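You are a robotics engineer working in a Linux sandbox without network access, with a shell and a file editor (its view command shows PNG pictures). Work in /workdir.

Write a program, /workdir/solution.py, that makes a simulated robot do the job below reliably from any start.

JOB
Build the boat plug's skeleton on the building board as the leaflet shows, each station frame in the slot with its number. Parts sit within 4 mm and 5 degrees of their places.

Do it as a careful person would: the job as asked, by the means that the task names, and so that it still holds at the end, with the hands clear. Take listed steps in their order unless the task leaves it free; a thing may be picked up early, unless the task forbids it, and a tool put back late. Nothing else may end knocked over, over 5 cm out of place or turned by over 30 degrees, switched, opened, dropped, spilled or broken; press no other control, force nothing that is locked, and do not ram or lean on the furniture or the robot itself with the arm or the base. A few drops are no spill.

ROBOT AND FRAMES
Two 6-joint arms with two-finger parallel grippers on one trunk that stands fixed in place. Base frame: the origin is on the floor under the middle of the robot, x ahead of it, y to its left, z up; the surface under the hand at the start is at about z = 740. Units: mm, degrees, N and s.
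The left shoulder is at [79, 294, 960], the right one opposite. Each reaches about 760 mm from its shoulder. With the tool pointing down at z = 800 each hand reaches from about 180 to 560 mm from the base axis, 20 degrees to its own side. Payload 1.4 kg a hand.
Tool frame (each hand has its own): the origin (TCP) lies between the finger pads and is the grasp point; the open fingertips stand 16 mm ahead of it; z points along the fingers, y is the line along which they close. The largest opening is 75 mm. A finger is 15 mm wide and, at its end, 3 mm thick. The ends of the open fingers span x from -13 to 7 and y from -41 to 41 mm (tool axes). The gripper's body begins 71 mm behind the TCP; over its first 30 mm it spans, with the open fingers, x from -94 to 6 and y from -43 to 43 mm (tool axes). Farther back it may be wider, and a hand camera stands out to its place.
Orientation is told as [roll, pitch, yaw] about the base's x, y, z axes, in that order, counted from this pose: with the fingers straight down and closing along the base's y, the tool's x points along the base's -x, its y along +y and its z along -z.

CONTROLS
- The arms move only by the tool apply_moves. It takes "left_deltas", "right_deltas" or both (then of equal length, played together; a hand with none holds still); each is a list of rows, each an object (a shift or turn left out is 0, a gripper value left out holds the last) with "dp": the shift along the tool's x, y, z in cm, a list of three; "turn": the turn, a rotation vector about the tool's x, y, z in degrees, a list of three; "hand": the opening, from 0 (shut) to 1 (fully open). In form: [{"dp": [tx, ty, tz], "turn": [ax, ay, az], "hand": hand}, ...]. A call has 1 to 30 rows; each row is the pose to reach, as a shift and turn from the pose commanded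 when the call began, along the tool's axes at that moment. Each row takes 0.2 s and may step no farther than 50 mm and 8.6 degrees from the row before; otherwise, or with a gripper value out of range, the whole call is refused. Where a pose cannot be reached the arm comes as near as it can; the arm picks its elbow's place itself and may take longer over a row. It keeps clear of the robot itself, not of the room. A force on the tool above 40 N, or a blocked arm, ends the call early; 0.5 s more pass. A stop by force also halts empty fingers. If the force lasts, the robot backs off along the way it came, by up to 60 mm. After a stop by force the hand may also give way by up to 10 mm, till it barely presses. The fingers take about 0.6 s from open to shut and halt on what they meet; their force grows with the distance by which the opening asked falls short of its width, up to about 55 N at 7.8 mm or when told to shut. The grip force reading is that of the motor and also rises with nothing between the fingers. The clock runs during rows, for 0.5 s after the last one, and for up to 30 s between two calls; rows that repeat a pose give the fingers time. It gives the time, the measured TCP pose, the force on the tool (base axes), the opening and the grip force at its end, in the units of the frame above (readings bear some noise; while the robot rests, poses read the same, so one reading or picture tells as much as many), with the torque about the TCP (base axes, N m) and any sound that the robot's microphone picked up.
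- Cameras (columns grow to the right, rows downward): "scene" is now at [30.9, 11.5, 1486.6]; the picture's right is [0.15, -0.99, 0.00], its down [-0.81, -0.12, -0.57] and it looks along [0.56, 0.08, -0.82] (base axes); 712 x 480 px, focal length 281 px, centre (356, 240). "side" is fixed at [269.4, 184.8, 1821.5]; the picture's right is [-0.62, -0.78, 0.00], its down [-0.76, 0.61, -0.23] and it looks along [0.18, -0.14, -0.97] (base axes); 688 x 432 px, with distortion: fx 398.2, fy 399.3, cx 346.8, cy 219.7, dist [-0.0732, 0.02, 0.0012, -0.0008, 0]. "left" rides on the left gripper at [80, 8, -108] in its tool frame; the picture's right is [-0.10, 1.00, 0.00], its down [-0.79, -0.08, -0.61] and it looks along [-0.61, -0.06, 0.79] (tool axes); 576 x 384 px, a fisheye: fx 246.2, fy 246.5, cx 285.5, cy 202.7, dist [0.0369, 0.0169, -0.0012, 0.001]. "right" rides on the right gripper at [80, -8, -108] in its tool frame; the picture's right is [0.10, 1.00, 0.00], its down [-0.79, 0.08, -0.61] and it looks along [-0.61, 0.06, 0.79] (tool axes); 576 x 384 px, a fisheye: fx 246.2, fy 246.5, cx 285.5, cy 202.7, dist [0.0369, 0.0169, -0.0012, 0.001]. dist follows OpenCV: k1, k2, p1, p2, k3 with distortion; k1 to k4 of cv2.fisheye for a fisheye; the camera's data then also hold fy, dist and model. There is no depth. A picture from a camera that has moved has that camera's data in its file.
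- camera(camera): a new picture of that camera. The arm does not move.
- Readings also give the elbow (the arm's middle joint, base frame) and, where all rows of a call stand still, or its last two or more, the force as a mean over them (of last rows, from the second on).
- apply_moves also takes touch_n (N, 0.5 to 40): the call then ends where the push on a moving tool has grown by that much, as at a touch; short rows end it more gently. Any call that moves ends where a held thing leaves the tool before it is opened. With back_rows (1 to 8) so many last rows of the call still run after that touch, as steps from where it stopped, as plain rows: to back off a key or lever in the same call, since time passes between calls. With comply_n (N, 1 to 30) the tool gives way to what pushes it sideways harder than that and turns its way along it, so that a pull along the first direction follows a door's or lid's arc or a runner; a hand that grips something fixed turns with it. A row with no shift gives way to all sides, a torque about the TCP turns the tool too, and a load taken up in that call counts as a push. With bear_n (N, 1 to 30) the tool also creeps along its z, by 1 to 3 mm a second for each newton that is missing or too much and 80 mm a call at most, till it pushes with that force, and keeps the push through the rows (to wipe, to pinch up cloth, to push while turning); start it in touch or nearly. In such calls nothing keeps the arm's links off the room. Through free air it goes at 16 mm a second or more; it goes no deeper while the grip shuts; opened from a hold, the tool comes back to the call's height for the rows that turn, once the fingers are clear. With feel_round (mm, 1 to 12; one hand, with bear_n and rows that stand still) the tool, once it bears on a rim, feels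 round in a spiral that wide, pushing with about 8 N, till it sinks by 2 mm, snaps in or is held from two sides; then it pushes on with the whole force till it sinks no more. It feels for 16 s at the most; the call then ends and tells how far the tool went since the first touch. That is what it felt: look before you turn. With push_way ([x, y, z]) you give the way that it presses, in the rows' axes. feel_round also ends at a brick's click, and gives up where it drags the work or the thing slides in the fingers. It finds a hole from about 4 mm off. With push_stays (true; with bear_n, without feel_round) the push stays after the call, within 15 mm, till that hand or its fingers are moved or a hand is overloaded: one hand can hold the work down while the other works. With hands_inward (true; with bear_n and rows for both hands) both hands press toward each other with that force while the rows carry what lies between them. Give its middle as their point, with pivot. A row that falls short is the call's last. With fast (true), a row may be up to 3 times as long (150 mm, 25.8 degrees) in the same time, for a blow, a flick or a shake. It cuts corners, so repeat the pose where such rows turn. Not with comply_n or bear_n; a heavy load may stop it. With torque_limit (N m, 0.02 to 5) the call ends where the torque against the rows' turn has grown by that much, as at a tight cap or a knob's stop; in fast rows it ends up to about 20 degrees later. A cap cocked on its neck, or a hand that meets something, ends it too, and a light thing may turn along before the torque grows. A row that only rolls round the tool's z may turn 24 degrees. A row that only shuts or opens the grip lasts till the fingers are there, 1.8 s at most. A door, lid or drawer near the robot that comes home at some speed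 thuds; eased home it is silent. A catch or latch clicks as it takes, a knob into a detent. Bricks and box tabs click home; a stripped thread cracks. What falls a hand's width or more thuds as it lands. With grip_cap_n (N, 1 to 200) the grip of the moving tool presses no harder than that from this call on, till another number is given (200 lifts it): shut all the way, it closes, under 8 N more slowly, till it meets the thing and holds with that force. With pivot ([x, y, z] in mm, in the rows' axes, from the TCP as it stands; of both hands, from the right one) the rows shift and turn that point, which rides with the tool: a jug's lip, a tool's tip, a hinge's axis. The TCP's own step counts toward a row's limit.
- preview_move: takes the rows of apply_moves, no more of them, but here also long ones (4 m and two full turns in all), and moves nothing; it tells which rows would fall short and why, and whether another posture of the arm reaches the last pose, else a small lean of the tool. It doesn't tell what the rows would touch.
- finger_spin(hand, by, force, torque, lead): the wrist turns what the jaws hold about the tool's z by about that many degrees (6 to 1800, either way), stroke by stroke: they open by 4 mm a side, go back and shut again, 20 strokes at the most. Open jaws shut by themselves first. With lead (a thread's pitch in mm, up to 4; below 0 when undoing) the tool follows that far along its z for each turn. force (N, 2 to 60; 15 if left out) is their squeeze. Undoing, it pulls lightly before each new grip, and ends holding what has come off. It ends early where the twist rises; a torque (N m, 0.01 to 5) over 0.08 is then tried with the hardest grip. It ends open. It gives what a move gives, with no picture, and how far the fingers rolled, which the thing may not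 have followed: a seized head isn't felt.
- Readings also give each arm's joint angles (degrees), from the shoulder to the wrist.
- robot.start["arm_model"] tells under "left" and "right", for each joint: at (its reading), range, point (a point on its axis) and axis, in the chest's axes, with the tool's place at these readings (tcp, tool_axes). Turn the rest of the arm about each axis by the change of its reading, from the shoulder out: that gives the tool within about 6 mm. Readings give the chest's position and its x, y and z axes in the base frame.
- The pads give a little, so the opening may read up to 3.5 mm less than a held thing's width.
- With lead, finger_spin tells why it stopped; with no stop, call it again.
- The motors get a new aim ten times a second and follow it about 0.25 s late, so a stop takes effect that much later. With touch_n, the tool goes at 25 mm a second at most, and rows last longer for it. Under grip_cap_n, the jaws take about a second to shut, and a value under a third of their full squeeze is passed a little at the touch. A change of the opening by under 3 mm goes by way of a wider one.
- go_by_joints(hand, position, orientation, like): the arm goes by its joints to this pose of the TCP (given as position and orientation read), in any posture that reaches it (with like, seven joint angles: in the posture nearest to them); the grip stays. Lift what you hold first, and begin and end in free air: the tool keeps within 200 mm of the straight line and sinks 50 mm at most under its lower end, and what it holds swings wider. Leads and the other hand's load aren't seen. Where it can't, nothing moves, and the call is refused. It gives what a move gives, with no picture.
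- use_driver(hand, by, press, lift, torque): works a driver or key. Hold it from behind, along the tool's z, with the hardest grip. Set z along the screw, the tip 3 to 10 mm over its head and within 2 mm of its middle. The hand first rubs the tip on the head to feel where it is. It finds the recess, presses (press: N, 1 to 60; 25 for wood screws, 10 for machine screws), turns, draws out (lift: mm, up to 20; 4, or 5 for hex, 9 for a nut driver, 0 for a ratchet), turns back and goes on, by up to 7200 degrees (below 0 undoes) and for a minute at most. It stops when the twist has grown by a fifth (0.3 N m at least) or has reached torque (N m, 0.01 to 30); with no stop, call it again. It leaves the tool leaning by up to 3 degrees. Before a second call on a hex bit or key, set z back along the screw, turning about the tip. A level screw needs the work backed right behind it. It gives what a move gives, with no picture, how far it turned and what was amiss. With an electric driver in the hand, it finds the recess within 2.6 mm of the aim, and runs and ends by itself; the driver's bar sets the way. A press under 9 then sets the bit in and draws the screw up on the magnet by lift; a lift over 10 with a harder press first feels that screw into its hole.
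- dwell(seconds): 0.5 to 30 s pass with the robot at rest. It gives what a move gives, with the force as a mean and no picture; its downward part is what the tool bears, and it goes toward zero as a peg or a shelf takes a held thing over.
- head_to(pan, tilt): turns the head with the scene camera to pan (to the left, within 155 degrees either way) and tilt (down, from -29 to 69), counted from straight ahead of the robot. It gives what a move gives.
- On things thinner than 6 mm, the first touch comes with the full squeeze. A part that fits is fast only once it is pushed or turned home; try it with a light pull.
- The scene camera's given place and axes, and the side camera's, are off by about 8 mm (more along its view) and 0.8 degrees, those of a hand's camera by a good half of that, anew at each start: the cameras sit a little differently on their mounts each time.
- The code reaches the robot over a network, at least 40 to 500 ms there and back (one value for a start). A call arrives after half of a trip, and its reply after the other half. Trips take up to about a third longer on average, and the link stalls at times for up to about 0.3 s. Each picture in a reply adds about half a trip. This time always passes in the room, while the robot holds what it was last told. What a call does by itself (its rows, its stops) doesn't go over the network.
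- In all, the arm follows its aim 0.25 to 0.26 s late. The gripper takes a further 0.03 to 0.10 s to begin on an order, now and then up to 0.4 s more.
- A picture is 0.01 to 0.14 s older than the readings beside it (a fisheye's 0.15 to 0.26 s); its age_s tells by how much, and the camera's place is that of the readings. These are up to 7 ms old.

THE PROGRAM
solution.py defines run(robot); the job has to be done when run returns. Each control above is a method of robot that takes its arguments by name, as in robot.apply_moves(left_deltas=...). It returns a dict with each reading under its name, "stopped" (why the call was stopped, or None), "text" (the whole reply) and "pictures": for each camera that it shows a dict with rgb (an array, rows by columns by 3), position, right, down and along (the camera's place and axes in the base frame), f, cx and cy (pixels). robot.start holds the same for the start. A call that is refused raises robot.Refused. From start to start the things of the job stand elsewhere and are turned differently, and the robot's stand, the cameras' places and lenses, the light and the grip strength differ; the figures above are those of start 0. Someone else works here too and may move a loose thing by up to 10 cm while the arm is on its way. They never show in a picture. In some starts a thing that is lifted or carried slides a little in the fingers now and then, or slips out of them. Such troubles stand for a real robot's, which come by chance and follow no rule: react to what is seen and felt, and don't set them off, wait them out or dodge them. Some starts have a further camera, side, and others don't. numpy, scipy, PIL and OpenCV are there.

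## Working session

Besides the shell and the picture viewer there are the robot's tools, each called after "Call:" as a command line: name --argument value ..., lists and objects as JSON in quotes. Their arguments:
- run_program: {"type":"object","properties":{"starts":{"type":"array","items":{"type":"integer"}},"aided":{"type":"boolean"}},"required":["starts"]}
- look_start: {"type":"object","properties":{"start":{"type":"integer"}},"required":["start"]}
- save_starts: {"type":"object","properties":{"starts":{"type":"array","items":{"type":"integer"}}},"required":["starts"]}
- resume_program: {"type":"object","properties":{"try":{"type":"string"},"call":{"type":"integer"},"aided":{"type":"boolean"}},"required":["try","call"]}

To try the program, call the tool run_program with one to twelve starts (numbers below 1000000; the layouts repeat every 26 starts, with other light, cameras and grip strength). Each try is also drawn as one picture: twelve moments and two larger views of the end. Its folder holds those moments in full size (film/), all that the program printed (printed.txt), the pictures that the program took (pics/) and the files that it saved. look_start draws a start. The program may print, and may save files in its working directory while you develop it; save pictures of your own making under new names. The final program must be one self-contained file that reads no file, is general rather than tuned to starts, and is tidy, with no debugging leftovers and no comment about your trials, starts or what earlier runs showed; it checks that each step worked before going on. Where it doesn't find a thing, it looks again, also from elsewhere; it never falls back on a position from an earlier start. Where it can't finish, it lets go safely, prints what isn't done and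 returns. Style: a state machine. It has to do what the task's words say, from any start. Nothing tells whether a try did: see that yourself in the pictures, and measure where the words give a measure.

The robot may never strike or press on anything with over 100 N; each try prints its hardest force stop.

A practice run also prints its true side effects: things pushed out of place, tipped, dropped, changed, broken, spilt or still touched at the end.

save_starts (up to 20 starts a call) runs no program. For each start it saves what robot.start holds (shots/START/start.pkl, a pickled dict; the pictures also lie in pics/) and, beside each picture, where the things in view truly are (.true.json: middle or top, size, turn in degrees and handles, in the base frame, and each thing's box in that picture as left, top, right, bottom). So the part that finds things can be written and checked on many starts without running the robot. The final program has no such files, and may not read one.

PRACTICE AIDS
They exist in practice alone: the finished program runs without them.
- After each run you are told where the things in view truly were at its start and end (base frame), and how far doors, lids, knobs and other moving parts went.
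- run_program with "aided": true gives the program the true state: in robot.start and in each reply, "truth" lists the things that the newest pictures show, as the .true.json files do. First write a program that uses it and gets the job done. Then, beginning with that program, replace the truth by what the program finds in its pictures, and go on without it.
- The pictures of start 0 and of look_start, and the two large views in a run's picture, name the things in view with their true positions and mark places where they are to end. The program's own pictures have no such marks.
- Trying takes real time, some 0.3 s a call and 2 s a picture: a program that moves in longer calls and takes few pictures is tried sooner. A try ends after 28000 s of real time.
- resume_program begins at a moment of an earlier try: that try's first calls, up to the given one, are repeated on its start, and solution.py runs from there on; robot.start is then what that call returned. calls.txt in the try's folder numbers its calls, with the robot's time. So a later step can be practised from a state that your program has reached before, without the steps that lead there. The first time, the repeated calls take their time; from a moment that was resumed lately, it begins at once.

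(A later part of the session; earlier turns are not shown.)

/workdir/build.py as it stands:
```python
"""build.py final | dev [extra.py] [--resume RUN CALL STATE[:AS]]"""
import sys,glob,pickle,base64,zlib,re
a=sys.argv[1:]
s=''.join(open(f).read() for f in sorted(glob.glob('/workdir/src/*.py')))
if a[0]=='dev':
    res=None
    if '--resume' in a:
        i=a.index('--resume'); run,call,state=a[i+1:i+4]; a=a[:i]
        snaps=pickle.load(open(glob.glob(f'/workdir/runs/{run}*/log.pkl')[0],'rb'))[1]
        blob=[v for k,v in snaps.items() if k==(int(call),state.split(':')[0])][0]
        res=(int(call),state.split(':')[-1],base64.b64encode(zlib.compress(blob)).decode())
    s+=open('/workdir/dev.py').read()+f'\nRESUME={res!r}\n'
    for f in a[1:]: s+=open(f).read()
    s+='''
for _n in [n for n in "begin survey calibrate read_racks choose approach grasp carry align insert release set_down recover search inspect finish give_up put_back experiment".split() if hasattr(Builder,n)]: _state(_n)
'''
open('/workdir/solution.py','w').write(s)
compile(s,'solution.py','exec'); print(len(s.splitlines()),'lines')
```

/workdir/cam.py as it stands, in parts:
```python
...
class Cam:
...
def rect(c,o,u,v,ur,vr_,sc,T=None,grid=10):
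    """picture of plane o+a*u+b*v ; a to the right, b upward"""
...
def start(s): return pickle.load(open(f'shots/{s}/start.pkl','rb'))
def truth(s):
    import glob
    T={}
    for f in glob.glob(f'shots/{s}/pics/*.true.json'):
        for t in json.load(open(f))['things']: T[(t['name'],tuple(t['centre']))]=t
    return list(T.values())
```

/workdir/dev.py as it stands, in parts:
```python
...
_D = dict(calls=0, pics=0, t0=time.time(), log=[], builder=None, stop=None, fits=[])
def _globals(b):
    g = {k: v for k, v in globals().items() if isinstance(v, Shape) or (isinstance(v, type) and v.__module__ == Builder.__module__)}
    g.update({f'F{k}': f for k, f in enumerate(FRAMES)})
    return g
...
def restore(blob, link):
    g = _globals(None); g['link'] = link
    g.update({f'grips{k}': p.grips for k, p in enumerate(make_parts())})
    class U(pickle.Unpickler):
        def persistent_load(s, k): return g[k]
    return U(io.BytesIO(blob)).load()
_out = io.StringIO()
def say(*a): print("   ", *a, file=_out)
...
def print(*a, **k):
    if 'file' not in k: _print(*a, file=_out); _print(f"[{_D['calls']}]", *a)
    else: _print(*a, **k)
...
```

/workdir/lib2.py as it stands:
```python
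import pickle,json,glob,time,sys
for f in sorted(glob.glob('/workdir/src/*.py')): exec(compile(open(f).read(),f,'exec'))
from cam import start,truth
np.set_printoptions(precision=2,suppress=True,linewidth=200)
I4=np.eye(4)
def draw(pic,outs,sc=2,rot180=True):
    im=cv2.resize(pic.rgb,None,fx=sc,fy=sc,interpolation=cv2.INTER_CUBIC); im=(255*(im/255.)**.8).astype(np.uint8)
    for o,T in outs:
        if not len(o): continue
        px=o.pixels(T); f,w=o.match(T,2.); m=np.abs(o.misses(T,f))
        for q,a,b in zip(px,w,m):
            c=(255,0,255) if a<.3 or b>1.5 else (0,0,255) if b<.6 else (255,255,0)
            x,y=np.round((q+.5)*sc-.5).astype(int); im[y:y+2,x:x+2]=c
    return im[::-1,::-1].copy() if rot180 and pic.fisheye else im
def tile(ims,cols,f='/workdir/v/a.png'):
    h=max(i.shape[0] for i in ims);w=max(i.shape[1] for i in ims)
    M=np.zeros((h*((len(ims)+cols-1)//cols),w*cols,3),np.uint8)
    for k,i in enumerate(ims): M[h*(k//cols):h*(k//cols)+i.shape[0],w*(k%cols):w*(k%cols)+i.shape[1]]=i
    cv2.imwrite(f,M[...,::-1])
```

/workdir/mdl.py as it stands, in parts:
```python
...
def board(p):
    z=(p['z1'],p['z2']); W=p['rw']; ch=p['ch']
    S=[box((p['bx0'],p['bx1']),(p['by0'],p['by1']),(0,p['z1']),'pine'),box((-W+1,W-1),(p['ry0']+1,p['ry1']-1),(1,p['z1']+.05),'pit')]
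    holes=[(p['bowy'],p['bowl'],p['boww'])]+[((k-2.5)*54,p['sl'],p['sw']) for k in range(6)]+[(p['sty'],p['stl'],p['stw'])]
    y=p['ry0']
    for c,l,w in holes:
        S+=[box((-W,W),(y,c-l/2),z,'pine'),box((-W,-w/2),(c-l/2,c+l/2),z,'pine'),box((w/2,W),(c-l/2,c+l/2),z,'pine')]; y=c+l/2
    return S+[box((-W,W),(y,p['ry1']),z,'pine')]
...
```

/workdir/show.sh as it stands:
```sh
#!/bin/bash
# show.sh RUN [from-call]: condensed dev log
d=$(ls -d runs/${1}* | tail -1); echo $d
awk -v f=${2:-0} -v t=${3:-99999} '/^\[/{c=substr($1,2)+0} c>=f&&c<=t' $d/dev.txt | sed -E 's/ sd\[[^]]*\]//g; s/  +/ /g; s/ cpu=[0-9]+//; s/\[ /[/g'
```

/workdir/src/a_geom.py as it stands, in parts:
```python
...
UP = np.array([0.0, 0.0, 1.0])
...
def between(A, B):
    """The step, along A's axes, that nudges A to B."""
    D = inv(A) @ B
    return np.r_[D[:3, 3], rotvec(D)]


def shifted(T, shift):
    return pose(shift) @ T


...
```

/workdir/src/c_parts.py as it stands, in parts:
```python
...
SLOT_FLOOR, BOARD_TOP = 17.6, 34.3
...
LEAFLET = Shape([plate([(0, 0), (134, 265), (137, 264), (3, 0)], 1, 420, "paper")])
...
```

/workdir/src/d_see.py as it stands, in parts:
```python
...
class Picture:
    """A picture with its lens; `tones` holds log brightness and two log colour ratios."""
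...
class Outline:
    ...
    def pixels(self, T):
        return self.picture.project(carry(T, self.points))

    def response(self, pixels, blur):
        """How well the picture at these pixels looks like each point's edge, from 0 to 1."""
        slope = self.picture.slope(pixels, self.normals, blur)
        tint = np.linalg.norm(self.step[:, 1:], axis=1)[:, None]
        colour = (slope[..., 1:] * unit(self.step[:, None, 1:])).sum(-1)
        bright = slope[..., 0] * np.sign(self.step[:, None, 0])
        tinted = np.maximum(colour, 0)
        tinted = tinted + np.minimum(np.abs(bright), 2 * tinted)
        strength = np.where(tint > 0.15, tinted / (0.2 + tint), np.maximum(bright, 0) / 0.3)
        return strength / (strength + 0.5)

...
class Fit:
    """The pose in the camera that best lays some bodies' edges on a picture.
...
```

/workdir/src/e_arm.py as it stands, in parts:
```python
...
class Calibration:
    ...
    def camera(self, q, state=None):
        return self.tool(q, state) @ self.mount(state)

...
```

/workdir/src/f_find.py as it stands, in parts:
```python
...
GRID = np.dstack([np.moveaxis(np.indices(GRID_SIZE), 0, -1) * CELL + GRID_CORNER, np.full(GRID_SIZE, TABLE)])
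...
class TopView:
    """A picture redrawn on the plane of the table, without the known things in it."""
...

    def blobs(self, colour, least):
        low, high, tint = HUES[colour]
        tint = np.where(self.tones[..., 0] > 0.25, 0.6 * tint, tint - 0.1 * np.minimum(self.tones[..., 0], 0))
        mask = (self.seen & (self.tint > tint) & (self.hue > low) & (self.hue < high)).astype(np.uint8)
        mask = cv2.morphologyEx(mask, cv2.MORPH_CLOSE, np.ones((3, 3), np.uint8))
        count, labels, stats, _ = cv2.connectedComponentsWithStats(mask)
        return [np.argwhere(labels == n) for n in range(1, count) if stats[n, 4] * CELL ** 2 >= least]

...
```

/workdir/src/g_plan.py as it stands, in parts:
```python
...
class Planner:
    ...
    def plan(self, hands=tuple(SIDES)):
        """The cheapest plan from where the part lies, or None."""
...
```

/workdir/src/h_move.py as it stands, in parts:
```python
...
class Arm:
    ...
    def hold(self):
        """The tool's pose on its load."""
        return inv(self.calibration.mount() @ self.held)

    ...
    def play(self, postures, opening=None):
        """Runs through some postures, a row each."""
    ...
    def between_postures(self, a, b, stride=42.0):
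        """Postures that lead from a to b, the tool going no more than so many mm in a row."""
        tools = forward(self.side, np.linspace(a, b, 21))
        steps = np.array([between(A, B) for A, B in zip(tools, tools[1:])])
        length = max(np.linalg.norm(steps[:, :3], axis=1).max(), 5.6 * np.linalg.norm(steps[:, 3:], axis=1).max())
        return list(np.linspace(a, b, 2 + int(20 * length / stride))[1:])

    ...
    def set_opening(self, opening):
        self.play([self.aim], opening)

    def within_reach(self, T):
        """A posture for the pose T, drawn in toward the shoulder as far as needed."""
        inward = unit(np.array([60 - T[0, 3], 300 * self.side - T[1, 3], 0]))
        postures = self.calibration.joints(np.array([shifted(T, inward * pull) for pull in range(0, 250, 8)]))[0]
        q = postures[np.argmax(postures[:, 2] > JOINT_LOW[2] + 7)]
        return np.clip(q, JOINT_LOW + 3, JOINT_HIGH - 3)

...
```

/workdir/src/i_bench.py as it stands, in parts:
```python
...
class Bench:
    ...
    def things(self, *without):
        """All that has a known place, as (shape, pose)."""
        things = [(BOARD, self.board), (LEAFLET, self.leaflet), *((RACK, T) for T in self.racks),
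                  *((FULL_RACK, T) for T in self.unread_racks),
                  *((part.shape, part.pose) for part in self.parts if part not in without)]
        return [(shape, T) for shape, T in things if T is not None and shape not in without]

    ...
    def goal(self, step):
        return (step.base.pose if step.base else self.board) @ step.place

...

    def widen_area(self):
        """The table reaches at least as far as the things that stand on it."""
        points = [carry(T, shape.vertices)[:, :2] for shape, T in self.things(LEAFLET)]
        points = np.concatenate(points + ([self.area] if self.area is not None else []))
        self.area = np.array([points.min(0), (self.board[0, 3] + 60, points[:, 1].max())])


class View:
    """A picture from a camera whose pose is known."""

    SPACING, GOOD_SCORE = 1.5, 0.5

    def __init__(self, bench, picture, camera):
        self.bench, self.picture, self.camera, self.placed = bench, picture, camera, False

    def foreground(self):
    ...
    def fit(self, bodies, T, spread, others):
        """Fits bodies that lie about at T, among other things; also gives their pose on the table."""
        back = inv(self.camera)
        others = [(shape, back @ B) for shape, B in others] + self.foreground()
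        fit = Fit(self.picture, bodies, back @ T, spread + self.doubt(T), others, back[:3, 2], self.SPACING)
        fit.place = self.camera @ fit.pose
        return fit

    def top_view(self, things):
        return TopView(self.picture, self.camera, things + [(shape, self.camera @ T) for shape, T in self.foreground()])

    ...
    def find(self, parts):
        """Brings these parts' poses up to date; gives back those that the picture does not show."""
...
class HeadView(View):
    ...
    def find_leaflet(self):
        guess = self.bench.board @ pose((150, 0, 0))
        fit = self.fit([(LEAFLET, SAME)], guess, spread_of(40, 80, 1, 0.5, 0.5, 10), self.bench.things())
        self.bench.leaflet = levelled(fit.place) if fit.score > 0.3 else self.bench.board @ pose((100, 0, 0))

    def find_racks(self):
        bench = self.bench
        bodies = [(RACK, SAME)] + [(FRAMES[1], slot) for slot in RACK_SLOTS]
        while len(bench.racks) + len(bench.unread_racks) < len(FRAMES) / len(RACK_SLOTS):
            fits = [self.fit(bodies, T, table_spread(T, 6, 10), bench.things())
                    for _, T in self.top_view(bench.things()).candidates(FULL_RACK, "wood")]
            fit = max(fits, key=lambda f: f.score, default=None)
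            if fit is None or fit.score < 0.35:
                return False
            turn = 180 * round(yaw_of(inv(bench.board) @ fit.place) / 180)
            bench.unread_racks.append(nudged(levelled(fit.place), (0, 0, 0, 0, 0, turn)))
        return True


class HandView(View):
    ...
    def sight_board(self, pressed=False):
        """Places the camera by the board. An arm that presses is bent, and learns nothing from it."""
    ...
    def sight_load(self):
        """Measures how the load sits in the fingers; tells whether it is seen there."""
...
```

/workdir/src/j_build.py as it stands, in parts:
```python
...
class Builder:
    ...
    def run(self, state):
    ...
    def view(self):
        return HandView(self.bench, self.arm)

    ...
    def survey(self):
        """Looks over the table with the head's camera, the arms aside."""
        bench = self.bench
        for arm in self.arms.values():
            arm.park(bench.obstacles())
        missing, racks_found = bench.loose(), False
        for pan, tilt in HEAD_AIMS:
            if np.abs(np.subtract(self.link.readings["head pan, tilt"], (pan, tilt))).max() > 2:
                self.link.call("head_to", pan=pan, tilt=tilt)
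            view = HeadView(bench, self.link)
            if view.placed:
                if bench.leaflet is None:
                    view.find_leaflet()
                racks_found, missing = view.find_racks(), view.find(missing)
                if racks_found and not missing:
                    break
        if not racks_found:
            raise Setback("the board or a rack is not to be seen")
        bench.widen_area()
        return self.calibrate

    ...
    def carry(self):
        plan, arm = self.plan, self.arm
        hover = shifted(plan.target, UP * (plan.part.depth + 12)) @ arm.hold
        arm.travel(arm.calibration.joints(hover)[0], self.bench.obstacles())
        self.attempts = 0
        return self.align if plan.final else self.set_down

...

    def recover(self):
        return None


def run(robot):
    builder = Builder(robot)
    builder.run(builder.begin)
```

```bash
cd /workdir; cat > pv.py <<'EOF'
# pv.py RUN cols scale call call ...  -> v/a.png
import sys,glob,cv2,numpy as np
d=sorted(glob.glob(f'runs/{sys.argv[1]}*'))[-1]; cols=int(sys.argv[2]); sc=float(sys.argv[3]); ims=[]
for c in sys.argv[4:]:
    im=cv2.imread(f'{d}/p{int(c):04d}.png')
    if im.shape[1]==576: im=im[::-1,::-1]
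    im=cv2.resize((255*(im/255.)**.8).astype(np.uint8),None,fx=sc,fy=sc,interpolation=cv2.INTER_CUBIC); cv2.putText(im,c,(5,20),0,.6,(0,255,255),2); ims.append(im)
h=max(i.shape[0] for i in ims);w=max(i.shape[1] for i in ims)
M=np.zeros((h*((len(ims)+cols-1)//cols),w*cols,3),np.uint8)
for k,i in enumerate(ims): M[h*(k//cols):h*(k//cols)+i.shape[0],w*(k%cols):w*(k%cols)+i.shape[1]]=i
cv2.imwrite('v/a.png',M)
EOF
ls runs/015_start0; python3 pv.py 015 2 1 79 86 89 99; ./show.sh 015 84 | cut -c1-150
```

```text
calls.txt
dev.txt
film
film.png
log.pkl
p0008.png
p0011.png
p0013.png
p0015.png
p0017.png
p0023.png
p0025.png
p0027.png
p0029.png
p0031.png
p0035.png
p0040.png
p0045.png
p0048.png
p0051.png
p0054.png
p0058.png
p0061.png
p0066.png
p0069.png
p0072.png
p0075.png
p0079.png
p0081.png
p0086.png
p0089.png
p0099.png
pics
printed.txt
solution.py
runs/015_start0
[86] t=174 carry frame 1 real=179
[88] t=182 set_down frame 1 real=190
 p89 load 0.60/229 [-0.17 -0.12 0.5 -0.07 0.26 -0.1 ] | 0.67/231 [0.28 -0.07 0.28 -0.05 0.87 -0.19]
 settle right dq [0.09 0.42 -0.8 0.61 -0.45 0.22] d [-2.21 0.76 -0.17] F [-0.7, -1.5, 1.0]
[91] t=188 release frame 1 real=202
[93] t=191 choose frame 1 real=205
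 plan frame 1 left 6.1 final [262 208 792][0 -10 89] [546 126 809][0 -10 -1]
[93] t=191 approach frame 1 real=205
 p99 board 0.90/138 [0.42 -1.45 1.33 -0.14 -0.17 -0.12]
 p99 confirm frame 1 0.03/179 [-0.91 4.99 0.07 -0.05 0. 1.04]
Setback: the frame 1 is not where it was.
[99] t=205 recover frame 1 real=222
```

View /workdir/v/a.png

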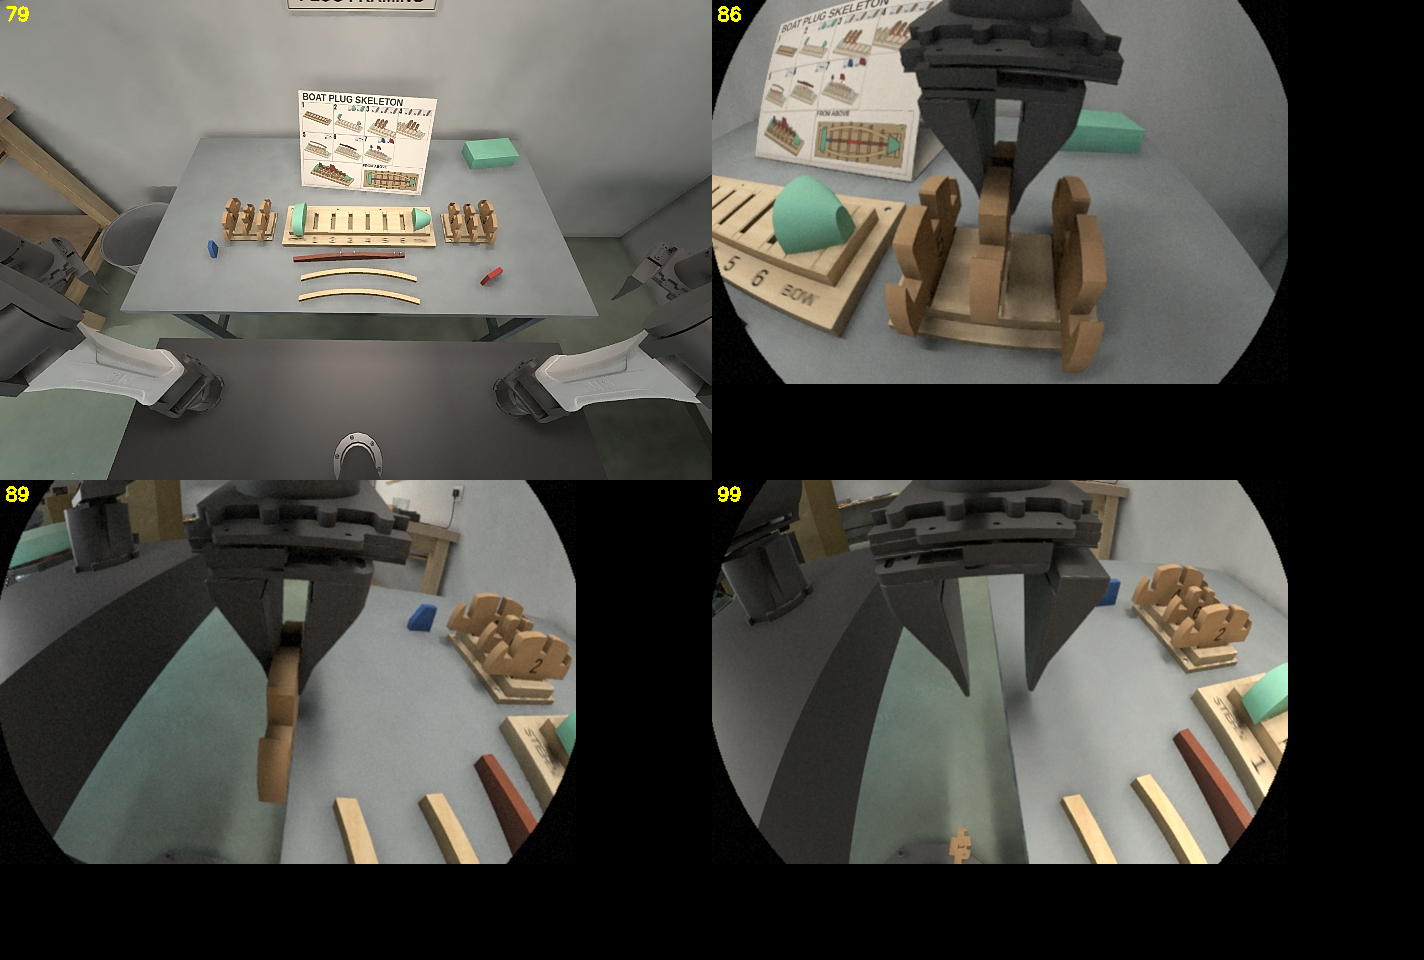

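```bash
cd /workdir; cat > t12.py <<'EOF'
from lib2 import *
for s in range(26):
    p=Picture(start(s)['pictures']['scene']); tr=truth(s)
    f=[t for t in tr if 'fifth' in t['name']][0]; X0,off=f['centre'][0],f['centre'][1]+295
    tv=TopView(p,p.told)
    band=np.abs(GRID[0,:,1]-off)<450
    prof=np.median(tv.tones[:,band],1)
    step=np.linalg.norm((prof[4:]-prof[:-4])*(1,2,2),axis=1); x=GRID[2:-2,0,0]
    m=x<X0-150; k=np.flatnonzero(m&(step>.15))[-1]
    fo=[t['centre'] for t in tr if 'foam' in t['name']]
    print(s,X0,off,x[k]-X0,step[k-4:k+1].max().round(2),step[(x>x[k]+8)&m].max().round(2),min(t['centre'][0] for t in tr)-X0,fo and np.array(fo[0])-(X0,off,0))
EOF
python3 t12.py
```

```text
Traceback (most recent call last):
  File "/workdir/t12.py", line 11, in <module>
    print(s,X0,off,x[k]-X0,step[k-4:k+1].max().round(2),step[(x>x[k]+8)&m].max().round(2),min(t['centre'][0] for t in tr)-X0,fo and np.array(fo[0])-(X0,off,0))
                                                        ~~~~~~~~~~~~~~~~~~~~~~^^
ValueError: zero-size array to reduction operation maximum which has no identity
```

```bash
cd /workdir; cat > t12.py <<'EOF'
from lib2 import *
for s in range(26):
    p=Picture(start(s)['pictures']['scene']); tr=truth(s)
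    f=[t for t in tr if 'fifth' in t['name']][0]; X0,off=f['centre'][0],f['centre'][1]+295
    tv=TopView(p,p.told)
    band=np.abs(GRID[0,:,1]-off)<500
    prof=np.median(tv.tones[:,band],1)
    step=np.linalg.norm((prof[6:]-prof[:-6])*(1,2,2),axis=1); x=GRID[3:-3,0,0]
    from scipy.signal import find_peaks
    pk=[k for k in find_peaks(step,height=.1,distance=5)[0] if 100<x[k]<X0-100]
    fo=[t['centre'] for t in tr if 'foam' in t['name']]
    print(s,X0,off,[(int(x[k]-X0),round(float(step[k]),2)) for k in pk],min(t['centre'][0] for t in tr)-X0,fo and np.array(fo[0])-(X0,off,0))
EOF
python3 t12.py
```

```text
0 540.0 0.0 [(-376, 0.11), (-346, 0.27), (-276, 0.79), (-114, 0.16)] -261.0 []
1 540.0 0.0 [(-338, 0.25), (-276, 0.81)] -232.0 []
2 490.0 0.0 [(-308, 0.41), (-290, 0.94)] -236.0 []
3 440.0 0.0 [(-264, 0.5), (-130, 0.14)] -237.0 []
4 490.0 0.0 [(-288, 0.27), (-270, 0.76), (-136, 0.13)] -233.0 []
5 490.0 0.0 [(-304, 0.22), (-290, 0.63)] -227.0 []
6 490.0 50.0 [(-280, 0.26), (-264, 0.77)] -234.0 []
7 490.0 0.0 [(-382, 0.13), (-288, 0.29), (-270, 0.78)] -223.0 []
8 490.0 0.0 [(-300, 0.37), (-282, 0.82), (-150, 0.18), (-104, 0.13)] -231.0 []
9 540.0 0.0 [(-378, 0.25), (-308, 0.48), (-106, 0.43)] -245.0 []
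10 540.0 -50.0 [(-348, 0.19), (-282, 0.72)] -256.0 []
11 490.0 -50.0 [(-298, 0.27), (-280, 0.78)] -218.0 []
12 540.0 -50.0 [(-362, 0.19), (-346, 0.2), (-300, 0.18), (-286, 0.28)] -233.0 []
13 490.0 0.0 [(-290, 0.28), (-274, 0.85), (-216, 0.11), (-120, 0.24), (-104, 0.26)] -237.0 []
14 540.0 -100.0 [(-418, 0.12), (-334, 0.31), (-262, 0.85), (-138, 0.11)] -235.0 []
15 540.0 -50.0 [(-438, 0.18), (-334, 0.18), (-268, 0.55)] -227.0 []
16 490.0 0.0 [(-288, 0.32), (-270, 0.85), (-108, 0.12)] -225.0 []
17 490.0 0.0 [(-308, 0.21), (-290, 0.63)] -224.0 []
18 540.0 0.0 [(-344, 0.42), (-272, 1.05), (-218, 0.12), (-112, 0.25)] -234.0 []
19 490.0 50.0 [(-298, 0.19), (-282, 0.71), (-106, 0.11)] -230.0 []
20 490.0 50.0 [(-296, 0.32), (-278, 0.89)] -236.0 []
21 540.0 0.0 [(-396, 0.12), (-344, 0.24), (-280, 0.85), (-108, 0.94)] -220.0 []
22 540.0 0.0 [(-358, 0.11), (-332, 0.22), (-264, 0.75)] -229.0 []
23 540.0 -50.0 [(-336, 0.34), (-274, 0.89), (-218, 0.12)] -239.0 []
24 490.0 0.0 [(-306, 0.33), (-290, 0.44), (-132, 0.14)] -224.0 []
25 540.0 -50.0 [(-334, 0.23), (-270, 0.55)] -228.0 []
```

```bash
cd /workdir; python3 - <<'EOF'
s=open('/workdir/src/f_find.py').read()
s=s.replace('''    def blobs(self''','''    def near_edge(self, start):
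        """The x at which the table ends, going toward the robot from `start`; at most 80 mm from there."""
        profile = np.median(self.tones[:, np.abs(GRID[0, :, 1]) < 500], 1)
        change, x = np.linalg.norm((profile[6:] - profile[:-6]) * (1, 2, 2), axis=1), GRID[3:-3, 0, 0]
        edges = x[(change > 0.25) & (x < start) & (x > start - 80)]
        return edges.max() if len(edges) else start - 15

    def blobs(self''')
open('/workdir/src/f_find.py','w').write(s)
s=open('/workdir/src/i_bench.py').read()
old=s[s.index("    def widen_area"):s.index("class View")]
s=s.replace(old,"\n")
s=s.replace('''    def find_racks''','''    def find_area(self):
        """The part of the table on which things may be stood: from its near edge to the board."""
        bench = self.bench
        x, y, _ = np.array([carry(T, shape.middle) for shape, T in bench.things(LEAFLET)]).T
        near = self.top_view([]).near_edge(x.min()) + 15
        bench.area = np.array([(near, y.min() - 70), (bench.board[0, 3] + 60, y.max() + 70)])

    def find_racks''')
open('/workdir/src/i_bench.py','w').write(s)
s=open('/workdir/src/j_build.py').read()
s=s.replace('''                if bench.leaflet is None:
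                    view.find_leaflet()
                racks_found, missing = view.find_racks(), view.find(missing)
''','''                if bench.leaflet is None:
                    view.find_leaflet()
                racks_found, missing = view.find_racks(), view.find(missing)
                if racks_found and bench.area is None:
                    view.find_area()
''').replace("        bench.widen_area()\n","")
old=s[s.index("    def recover"):s.index("def run(robot)")]
new='''    def recover(self):
        """After a setback: gets the hand clear, with its load if it still has one."""
        arm = self.arm
        if arm is None:
            return self.survey
        if arm.load and arm.width < 5:
            arm.load = None
        if arm.load is None and arm.width < self.plan.grip.opening - 3:
            arm.set_opening(self.plan.grip.opening)
        arm.play(arm.between_postures(arm.aim, arm.within_reach(shifted(arm.tool, UP * 50)), 12))
        return self.carry if arm.load else self.survey


'''
s=s.replace(old,new)
open('/workdir/src/j_build.py','w').write(s)
EOF
cat > x3.py <<'EOF'
def experiment(self):
    self.bench.area=None
    return self.survey
Builder.experiment=experiment
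MOST_SETBACKS=3
EOF
python3 build.py dev x3.py --resume 015 79 choose:experiment
```

```text
1854 lines
```

Call:
resume_program --try "015_start0" --call 79

```text
start 0: the program ran to its end; ended at 823 s after 211 calls; force stops 0; side effects: hull station is still touched; picture: runs/016_start0/film.png
truly, at the start (base frame, mm): first station frame middle [540.0, -345.0, 782.0], turned -90.0 degrees; second station frame middle [540.0, 295.0, 786.0], turned -90.0 degrees; third station frame middle [540.0, -395.0, 789.0], turned -90.0 degrees; fourth station frame middle [540.0, 395.0, 789.0], turned -90.0 degrees; fifth station frame middle [540.0, -295.0, 788.0], turned -90.0 degrees; sixth station frame middle [540.0, 345.0, 784.0], turned -90.0 degrees; stern block middle [371.0, 304.0, 773.0], turned 173.0 degrees; bow block middle [279.0, -297.0, 773.0], turned -154.0 degrees; curved stringer middle [369.0, 0.0, 747.0], turned -90.0 degrees; curved stringer middle [305.0, -2.0, 747.0], turned -91.0 degrees; keel fin middle [366.0, -382.0, 767.0], turned -58.0 degrees; rudder middle [441.0, 438.0, 761.0], turned -173.0 degrees; keel batten middle [427.0, 29.0, 760.0], turned 93.0 degrees
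truly, at the end (base frame, mm): first station frame middle [542.0, 134.0, 794.0], turned -90.0 degrees; second station frame middle [540.0, 81.0, 795.0], turned -90.0 degrees; third station frame middle [540.0, 27.0, 798.0], turned -90.0 degrees; fourth station frame middle [536.0, -24.0, 803.0], turned -90.0 degrees; fifth station frame middle [540.0, -295.0, 788.0], turned -90.0 degrees; sixth station frame middle [540.0, 345.0, 784.0], turned -90.0 degrees; stern block middle [540.0, 183.0, 791.0], turned -90.0 degrees; bow block middle [540.0, -192.0, 791.0], turned -90.0 degrees; curved stringer middle [369.0, 0.0, 747.0], turned -90.0 degrees; curved stringer middle [305.0, -2.0, 747.0], turned -91.0 degrees; keel fin middle [366.0, -382.0, 767.0], turned -58.0 degrees; rudder middle [441.0, 438.0, 761.0], turned -173.0 degrees; keel batten middle [427.0, 29.0, 760.0], turned 93.0 degrees; leaflet middle [791.0, -14.0, 873.0], turned -96.0 degrees
[185] Setback: the frame 4 does not go in.
[218] Setback: the frame 4 does not go in.
[257] Setback: the frame 4 does not go in.
[290] Setback: the frame 4 does not go in.
[290] calls 290 pics 72 real 1085
```

```bash
cd /workdir; ./show.sh 016 25 | grep -e plan -e '>>>' -e etback -e seated -e STOP -e 'insert' | cut -c1-130
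```

```text
 plan frame 1 right 24.9 final [535 -354 796][0 -60 -1] [539 126 805][0 -60 -1]
 >>>> at [-3.86 -0.69 26.52 -1.14 1.42 1.24] F [0.0, 0.0, 0.6]
[93] t=188 insert frame 1 real=45
 >>>> at [-10.8 -1.29 -3.54 -0.4 6.82 0.8 ] F [-4.1, -0.9, 5.3]
 p98 seated frame 1 0.54/128 [-0.37 0.7 -0.75 0.33 -0.59 -0.51]
 plan frame 2 left 4.3 final [523 286 801][0 -10 -1] [521 72 809][0 -10 -1]
 >>>> at [-4.99 -0.21 22.64 0.2 1.57 -0.96] F [4.3, -3.2, -0.1]
[113] t=229 insert frame 2 real=108
 >>>> at [-1.38 0.39 -0.12 -0.04 0.42 -0.09] F [1.1, -1.3, 11.2]
 p118 seated frame 2 0.75/174 [0.11 0.25 -0.72 -0.11 0.18 -0.04]
 plan frame 3 right 6.5 final [525 -404 800][0 -30 -1] [530 18 808][0 -30 -1]
 >>>> at [-5.84 -0.21 29.38 -0.7 1.2 1.23] F [0.4, 1.0, 0.1]
[133] t=271 insert frame 3 real=168
 >>>> at [-0.59 0.04 0.47 -0.07 0.02 0.04] F [-5.2, -1.6, 2.4]
 p138 seated frame 3 0.64/149 [0.26 -0.12 0.54 -0.01 -0.4 -0.23]
 plan frame 4 left 7.7 final [521 386 800][0 -30 -1] [517 -36 808][0 -30 -1]
 >>>> at [-7.05 -0.15 29.97 0.1 1.37 -1.17] F [0.0, -0.3, 0.1]
[153] t=313 insert frame 4 real=229
 >>>> at [-0.5 -0.14 2.16 -0.05 0.32 -0.06] F [-5.1, 2.1, 1.6]
 >>>> at [-0.4 -0.3 1.87 0.24 0.05 -0.04] F [-3.2, -1.1, 10.0]
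 >>>> at [-0.51 -0.46 13.61 -0.03 0.33 -0.58] F [1.1, -1.0, -1.7]
[161] t=330 insert frame 4 real=258
 >>>> at [1.89 -0.59 4.64 0.06 -2.13 -0.27] F [-7.6, 0.2, 8.8]
 >>>> at [1.85 -0.56 5.48 -0.15 -2.32 -0.25] F [-5.0, -1.0, 9.0]
 >>>> at [-0.13 -0.39 15.17 -0.27 0.97 -0.71] F [-6.1, 3.9, -1.4]
[169] t=362 insert frame 4 real=307
 >>>> at [-0.32 -0.49 1.83 -3.03 -1.61 -0.08] F [-4.3, -4.8, 10.5]
 >>>> at [-0.28 -0.48 1.77 -3.06 -1.39 -0.02] F [-4.0, -4.2, 8.2]
 >>>> at [-0.82 0.95 2.92 -5.01 -1.81 -0.13] F [6.6, -10.7, -15.0]
[177] t=393 insert frame 4 real=362
 >>>> at [14.58 13.26 21.8 -0.85 -6.77 2.03] F [-2.4, 0.7, 9.4]
 >>>> at [15.08 13.57 24.21 -1.41 -12. 3.08] F [-0.4, 1.0, 5.8]
[182] t=418 insert frame 4 real=409
 >>>> at [10.23 6.36 21.39 -0.22 -5.81 1.87] F [-2.0, 0.1, 12.0]
Setback: the frame 4 does not go in.
 >>>> at [-3.43 1.15 22.48 -0.35 -4.37 2.05] F [-0.5, 0.3, -0.1]
[189] t=447 insert frame 4 real=460
 >>>> at [1.91 -0.04 17.25 -0.01 -4.63 1.34] F [-0.5, -0.3, 3.7]
 >>>> at [1.67 0.15 14.06 -0.38 -7.69 1.04] F [6.2, -5.0, -6.3]
[194] t=457 insert frame 4 real=481
 >>>> at [2.08 -0.2 1.99 0.18 -3.37 0.48] F [-2.7, 0.0, 12.0]
 >>>> at [2.02 0.04 1.96 0.49 -3.29 0.73] F [-3.1, 3.0, 6.6]
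 >>>> at [1.67 0. 13.07 0.52 -5.54 0.81] F [4.2, -2.3, -3.0]
[202] t=490 insert frame 4 real=537
 >>>> at [2.95 -5.07 20.38 -0.77 -3.98 1.14] F [-1.5, 1.3, 11.7]
 >>>> at [3.06 -4.85 20.19 -1.05 -6.9 2.14] F [0.0, -0.7, 7.4]
[207] t=515 insert frame 4 real=582
 >>>> at [4.34 -4.55 17.48 -2.09 -5.18 2.64] F [-1.3, -1.9, 11.3]
 >>>> at [3.96 -2.02 21.58 -3.88 -11.73 4.29] F [2.3, -3.2, 2.7]
[212] t=540 insert frame 4 real=624
 STOPPED stopped in row 3 (left hand): it sank and bears again, or is held from two sides; the commanded pose is now the measured 
 >>>> at [2.39 -0.39 8.94 -1.11 -8.72 0.6 ] F [-1.1, 0.8, 3.4]
 >>>> at [2.5 -0.4 7.78 -0.85 -8.88 0.44] F [-2.5, -0.8, 7.0]
Setback: the frame 4 does not go in.
 >>>> at [0.85 -1.32 25.34 0.44 -0.56 -0.57] F [-2.7, 2.7, -1.0]
[222] t=560 insert frame 4 real=654
 >>>> at [1.73 -0.32 1.42 0.21 -0.58 0.34] F [-4.0, 2.3, 3.6]
 >>>> at [1.81 -0.41 1.35 0.46 -0.49 0.14] F [-2.7, -0.3, 7.7]
 >>>> at [1.15 -0.09 14. 0.19 -0.19 -0.16] F [0.3, -0.1, -1.1]
[230] t=577 insert frame 4 real=686
 >>>> at [1.72 -0.52 1.22 -0.04 -0.82 0.24] F [-2.7, -3.9, 9.4]
 >>>> at [1.76 -0.44 1.31 -0.36 -0.91 0.16] F [-3.3, -0.9, 9.8]
 >>>> at [1.64 0.35 10.51 -0.54 -0.74 -0.04] F [-1.1, -0.1, -1.0]
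[238] t=609 insert frame 4 real=742
 >>>> at [1.62 -0.28 1.49 0.29 -0.18 0.41] F [-7.7, 2.0, 7.7]
 >>>> at [1.71 -0.31 1.55 0.36 -0.18 0.48] F [-4.7, -2.4, 9.0]
 >>>> at [1.93 -0.09 12.96 0.14 -0.2 0.44] F [-1.0, 0.5, -1.9]
[246] t=641 insert frame 4 real=792
 >>>> at [1.83 -0.37 1.47 -1.79 -2.3 -0.07] F [-1.4, -4.1, 8.6]
 >>>> at [1.92 -0.49 1.6 -2.14 -2.41 -0.15] F [-4.6, -1.9, 10.3]
 >>>> at [2.31 0.05 15.29 -3.76 -4.14 -0.13] F [2.7, -4.3, -2.2]
[254] t=673 insert frame 4 real=841
 >>>> at [12.57 8.51 21.37 -0.56 -6.21 1.16] F [-3.4, 2.2, 8.1]
Setback: the frame 4 does not go in.
 >>>> at [-2.5 3.72 22.97 0.42 -4.23 0.49] F [-1.2, 0.4, -0.3]
[261] t=702 insert frame 4 real=877
 >>>> at [-2.98 4.25 20.54 0.45 -4.08 0.54] F [-3.2, 2.8, 4.4]
 >>>> at [-3.07 4.28 22.21 0.46 -7.32 0.9 ] F [1.1, -2.9, 2.7]
[266] t=712 insert frame 4 real=892
 >>>> at [1.97 -0.56 1.78 0.36 -3.04 0.17] F [-1.8, -0.8, 11.8]
 >>>> at [1.89 -0.32 1.75 0.64 -2.8 0.24] F [-5.6, 3.6, 5.8]
 >>>> at [2.07 -0.5 13.96 0.98 -4.94 0.06] F [2.1, -1.8, -0.6]
[274] t=745 insert frame 4 real=944
 >>>> at [4.52 -5.48 20.34 -0.72 -3.85 0.47] F [-3.6, 3.3, 6.8]
 >>>> at [4.94 -5.35 22.01 -0.97 -7.89 0.78] F [1.1, -2.0, 5.0]
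[279] t=770 insert frame 4 real=986
 >>>> at [6.68 -3.67 21.2 -2.17 -6.82 1.81] F [-2.5, 2.2, 8.3]
 >>>> at [6.87 -2.86 23.39 -3.83 -12. 2.68] F [1.9, -1.3, 3.1]
[284] t=795 insert frame 4 real=1026
 >>>> at [0.65 -0.25 2.35 -1.9 -4.75 0.4 ] F [-0.9, 1.3, 6.6]
 >>>> at [0.45 -0.21 2.2 -1.37 -4.5 0.49] F [2.1, -0.9, 7.5]
Setback: the frame 4 does not go in.
```

```bash
cd /workdir; cat > rp.py <<'EOF'
from lib2 import *
import io
_src=open('/workdir/dev.py').read()
exec(_src[_src.index('def _globals'):_src.index('_out = io')])
_logs={}
def logof(run):
    d=sorted(glob.glob(f'/workdir/runs/{run}*'))[-1]
    if d not in _logs: _logs[d]=pickle.load(open(d+'/log.pkl','rb'))
    return d,_logs[d]
class Fake:
    def __init__(s,e,d): s.readings=e['read']; s.e,s.d=e,d
    def picture(s,cam): return Picture(dict(s.e['pic'],rgb=cv2.imread(f"{s.d}/p{s.e['call']:04d}.png")[...,::-1].copy()))
_mp=make_parts; make_parts=functools.lru_cache(None)(_mp)
def load(run,call):
    d,(log,_)=logof(run); e=[e for e in log if e['call']==call][0]
    return restore(e['snap'],Fake(e,d))
def calls(run): return [(e['call'],e['cam']) for e in logof(run)[1][0]]
FITS=[]
_fi=Fit.__init__
def _f(self,*a,**k): _fi(self,*a,**k); FITS.append(self)
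Fit.__init__=_f
def crop(pic,fit,sc=3,pad=25,outs=None):
    px=fit.outline.pixels(fit.pose); im=draw(pic,outs or [(fit.outline,fit.pose)],sc,False)
    lo=np.maximum(px.min(0)-pad,0)*sc; hi=(px.max(0)+pad)*sc
    im=im[int(lo[1]):int(hi[1]),int(lo[0]):int(hi[0])]
    return im[::-1,::-1] if pic.fisheye else im
def sd(f): return np.sqrt(np.diag(f.cov))
EOF
python3 - <<'EOF'
import os; os.chdir('/workdir')
exec(open('rp.py').read())
print(calls('016')[:26])
ims=[]
for c in (89,92,95,149,152,155):
    try: b=load('016',c)
    except IndexError: print('no',c); continue
    v=b.view(); v.sight_board(c in(95,155)); FITS.clear(); v.sight_load()
    print(c,[(round(f.score,2),f.count,f.step,sd(f)) for f in FITS]); ims.append(crop(v.picture,FITS[0]))
tile(ims,6)
EOF
```

```text
[(80, 'scene'), (83, 'right'), (88, 'right'), (92, 'right'), (95, 'right'), (98, 'right'), (103, 'scene'), (105, 'left'), (110, 'left'), (112, 'left'), (115, 'left'), (118, 'left'), (122, 'scene'), (124, 'right'), (129, 'right'), (132, 'right'), (135, 'right'), (138, 'right'), (142, 'scene'), (144, 'left'), (149, 'left'), (152, 'left'), (155, 'left'), (157, 'left'), (160, 'left'), (163, 'left')]
no 89
92 [(0.7, 128, array([ 0.17,  0.04, -0.31, -0.16,  0.38,  0.09]), array([0.24, 0.14, 0.26, 0.12, 0.37, 0.13])), (0.72, 129, array([ 0.38,  0.05, -0.93, -0.28,  1.25,  0.08]), array([0.27, 0.17, 0.26, 0.16, 0.4 , 0.17]))]
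95 [(0.49, 130, array([-0.1 , -0.  ,  0.  , -0.03, -0.01, -0.03]), array([0.32, 0.17, 0.31, 0.13, 0.34, 0.14])), (0.75, 127, array([-11.46,  -0.66,  -5.28,  -0.54,   7.46,   0.91]), array([0.58, 0.34, 0.25, 0.21, 0.31, 0.24]))]
149 [(0.7, 202, array([ 1.43, -0.05,  1.55,  0.09, -1.33, -0.04]), array([0.61, 0.39, 0.24, 0.22, 0.26, 0.21])), (0.74, 188, array([ 3.64, -0.21,  2.11,  0.02, -2.35, -0.01]), array([0.33, 0.42, 0.19, 0.23, 0.18, 0.22]))]
152 [(0.6, 161, array([-0.16,  0.04, -0.02,  0.02,  0.02,  0.03]), array([0.43, 0.34, 0.17, 0.2 , 0.17, 0.18])), (0.65, 189, array([-2.36, -0.1 ,  0.31, -0.16,  0.55, -0.12]), array([0.34, 0.39, 0.2 , 0.23, 0.18, 0.2 ]))]
155 [(0.64, 195, array([ 0.22,  0.01,  0.06,  0.01, -0.1 , -0.03]), array([0.33, 0.32, 0.17, 0.18, 0.16, 0.17])), (0.68, 181, array([ 2.32,  0.  , -0.19,  0.08, -0.63,  0.03]), array([0.34, 0.38, 0.19, 0.22, 0.18, 0.2 ]))]
```

View /workdir/v/a.png

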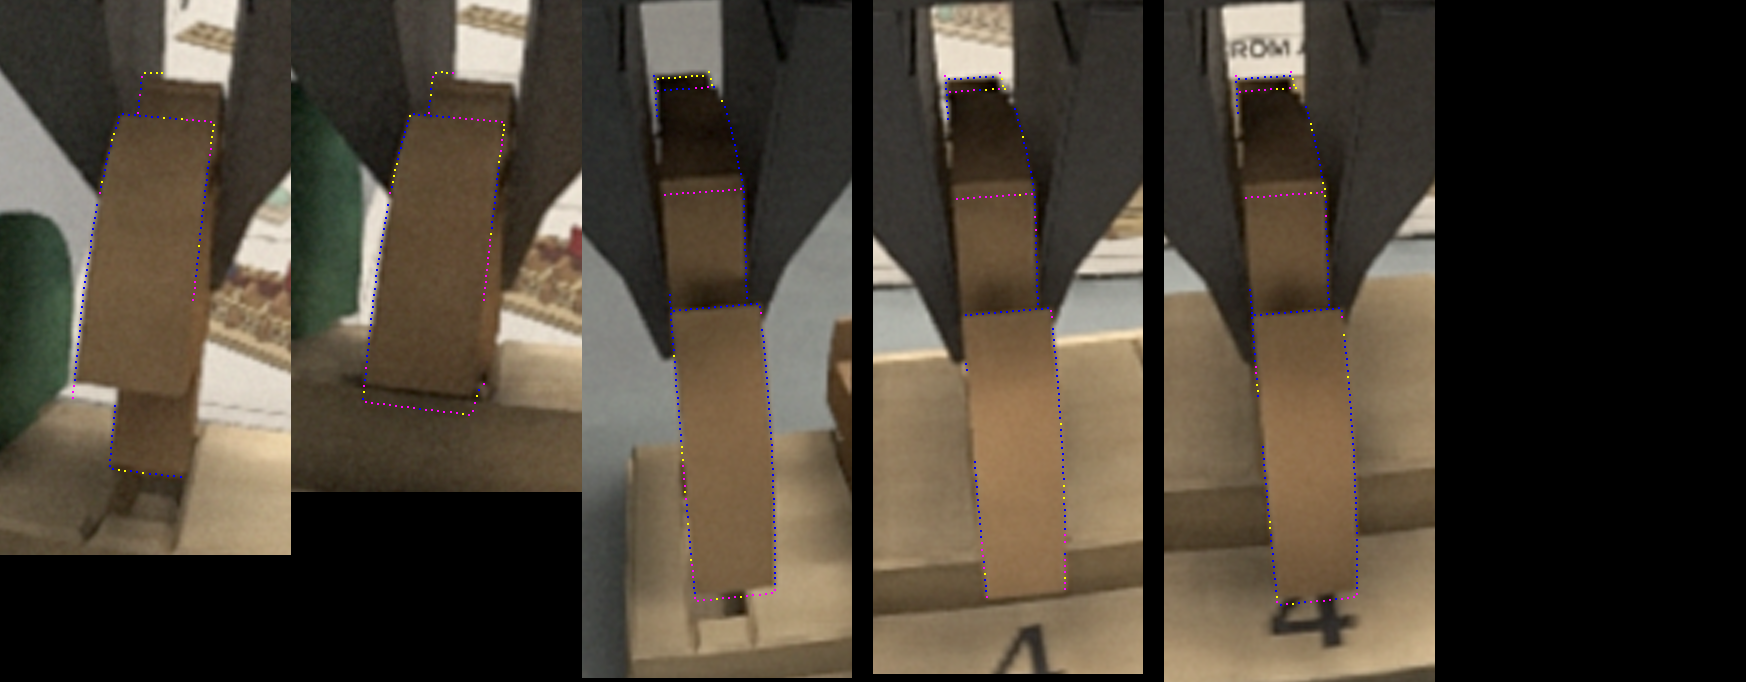

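```bash
cd /workdir; python3 - <<'EOF'
import os; os.chdir('/workdir')
exec(open('rp.py').read())
for c0,c1 in ((88,95),(110,115),(129,135),(149,155)):
    b0=load('016',c0); held=b0.arm.held.copy(); b=load('016',c1); v=b.view(); v.sight_board(True)
    print(c1,'grasp-based',between(b.bench.goal(b.step),v.camera@held),'grip',b.plan.grip.hold[:3,3])
b=load('016',112); v=b.view(); v.sight_board(); f=FITS[-1]
from cam import Cam,rect,save
e=b.link.e; c=Cam(dict(e['pic'],rgb=v.picture.rgb)); W=b.bench.board
a=rect(c,carry(W,(0,0,BOARD_TOP)),W[:3,1]*-1,W[:3,0],(-100,0),(-50,50),7,v.camera,0)
b=load('016',40 if 0 else 92); v=b.view(); v.sight_board(); e=b.link.e; c=Cam(dict(e['pic'],rgb=v.picture.rgb))
a2=rect(c,carry(W,(0,0,BOARD_TOP)),W[:3,1]*-1,W[:3,0],(-150,-50),(-50,50),7,v.camera,0)
tile([a,a2],2)
EOF
```

```text
95 grasp-based [-3.12 -1.1  -3.16 -0.45  2.92 -0.18] grip [-7.79  0.   47.5 ]
115 grasp-based [-0.96  0.68 -0.92  0.1  -0.42  0.2 ] grip [-25.56   0.    51.86]
135 grasp-based [-1.07  0.32 -1.27  0.29  1.15  0.39] grip [-16.5    0.    50.79]
155 grasp-based [-2.1   0.11 -0.19  0.07  2.24  0.07] grip [-28.5    0.    50.79]
```

View /workdir/v/a.png

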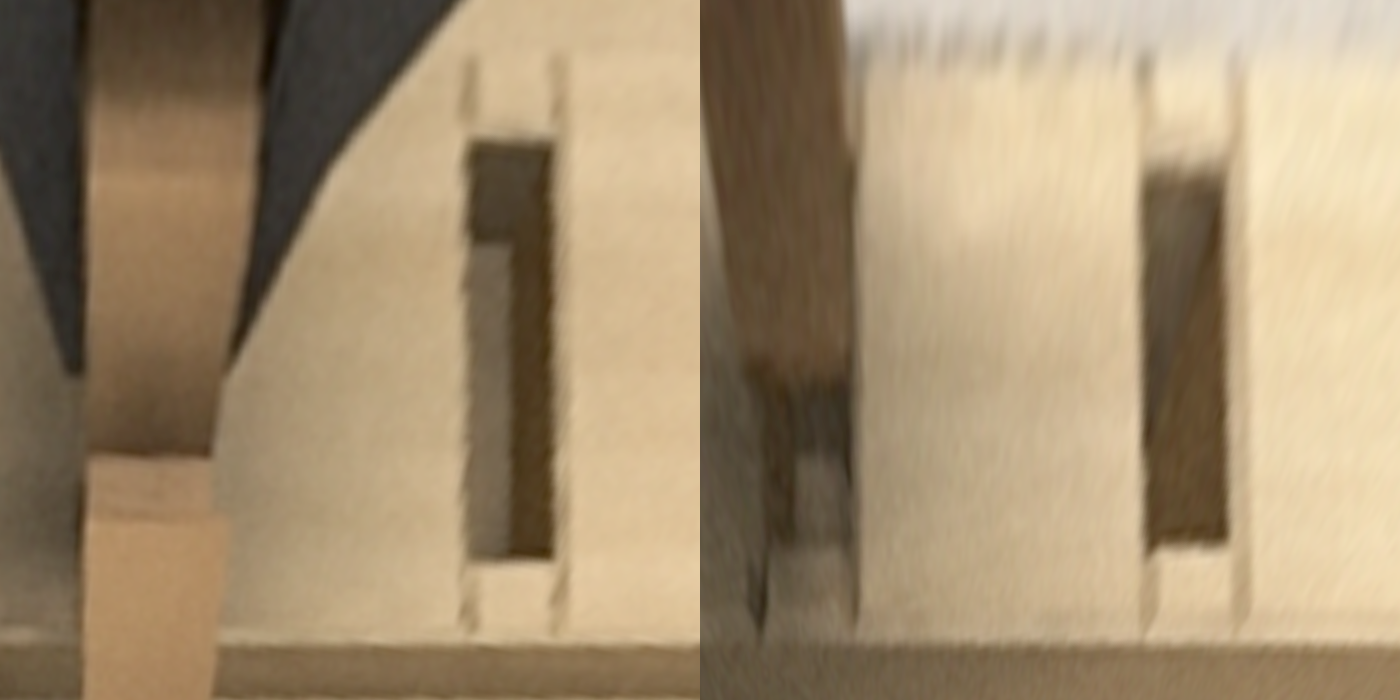

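```bash
cd /workdir; python3 - <<'EOF'
s=open('/workdir/src/d_see.py').read()
s=s.replace("np.maximum(bright, 0) / 0.3)","np.maximum(bright, -0.5 * bright) / 0.3)")
open('/workdir/src/d_see.py','w').write(s)
import os; os.chdir('/workdir')
exec(open('rp.py').read())
ims=[]
for cs in ((88,92),(110,112),(129,132),(149,152)):
  b0=load('016',cs[0]); held=b0.arm.held.copy(); sp=b0.arm.held_spread
  for c in cs:
    b=load('016',c); b.arm.held=held; b.arm.held_spread=sp
    v=b.view(); v.sight_board(); FITS.clear(); v.sight_load()
    print(c,[(round(f.score,2),f.count,f.step) for f in FITS]); ims.append(crop(v.picture,FITS[0],2.5 and 2))
tile(ims,8)
EOF
```

```text
88 [(0.72, 146, array([ 1.93,  0.32,  4.07,  0.56, -0.68, -0.06])), (0.78, 132, array([ 2.02,  0.34,  4.23,  0.58, -0.84, -0.05]))]
92 [(0.62, 147, array([ 0.29,  0.2 ,  4.22,  0.3 , -0.57,  0.28])), (0.73, 128, array([ 2.37,  0.42,  3.88,  0.19, -0.57,  0.16]))]
110 [(0.68, 230, array([ 0.39, -0.32,  0.91, -0.17,  0.22, -0.28])), (0.72, 221, array([-2.11, -0.29, -0.29, -0.09,  3.13, -0.4 ]))]
112 [(0.66, 231, array([ 0.16, -0.18,  0.86, -0.08,  0.44, -0.22])), (0.71, 220, array([-1.9 , -0.13, -0.14,  0.01,  2.89, -0.28]))]
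129 [(0.78, 227, array([ 1.81, -0.23,  1.78, -0.46, -1.56, -0.35])), (0.8, 220, array([-1.52, -0.26,  1.17, -0.58,  1.72, -0.12]))]
132 [(0.64, 228, array([ 0.3 ,  0.01,  1.29, -0.28, -0.8 , -0.21])), (0.67, 228, array([ 2.41, -0.13,  3.01, -0.23, -2.48, -0.4 ]))]
149 [(0.71, 199, array([ 1.33,  0.03,  1.46,  0.13, -1.25,  0.  ])), (0.77, 190, array([-1.08,  0.23,  0.94,  0.35,  1.66, -0.06]))]
152 [(0.65, 181, array([ 1.08, -0.29,  1.69, -0.08, -1.33, -0.13])), (0.67, 190, array([ 1.27, -0.23,  2.21, -0.12, -1.74, -0.06]))]
```

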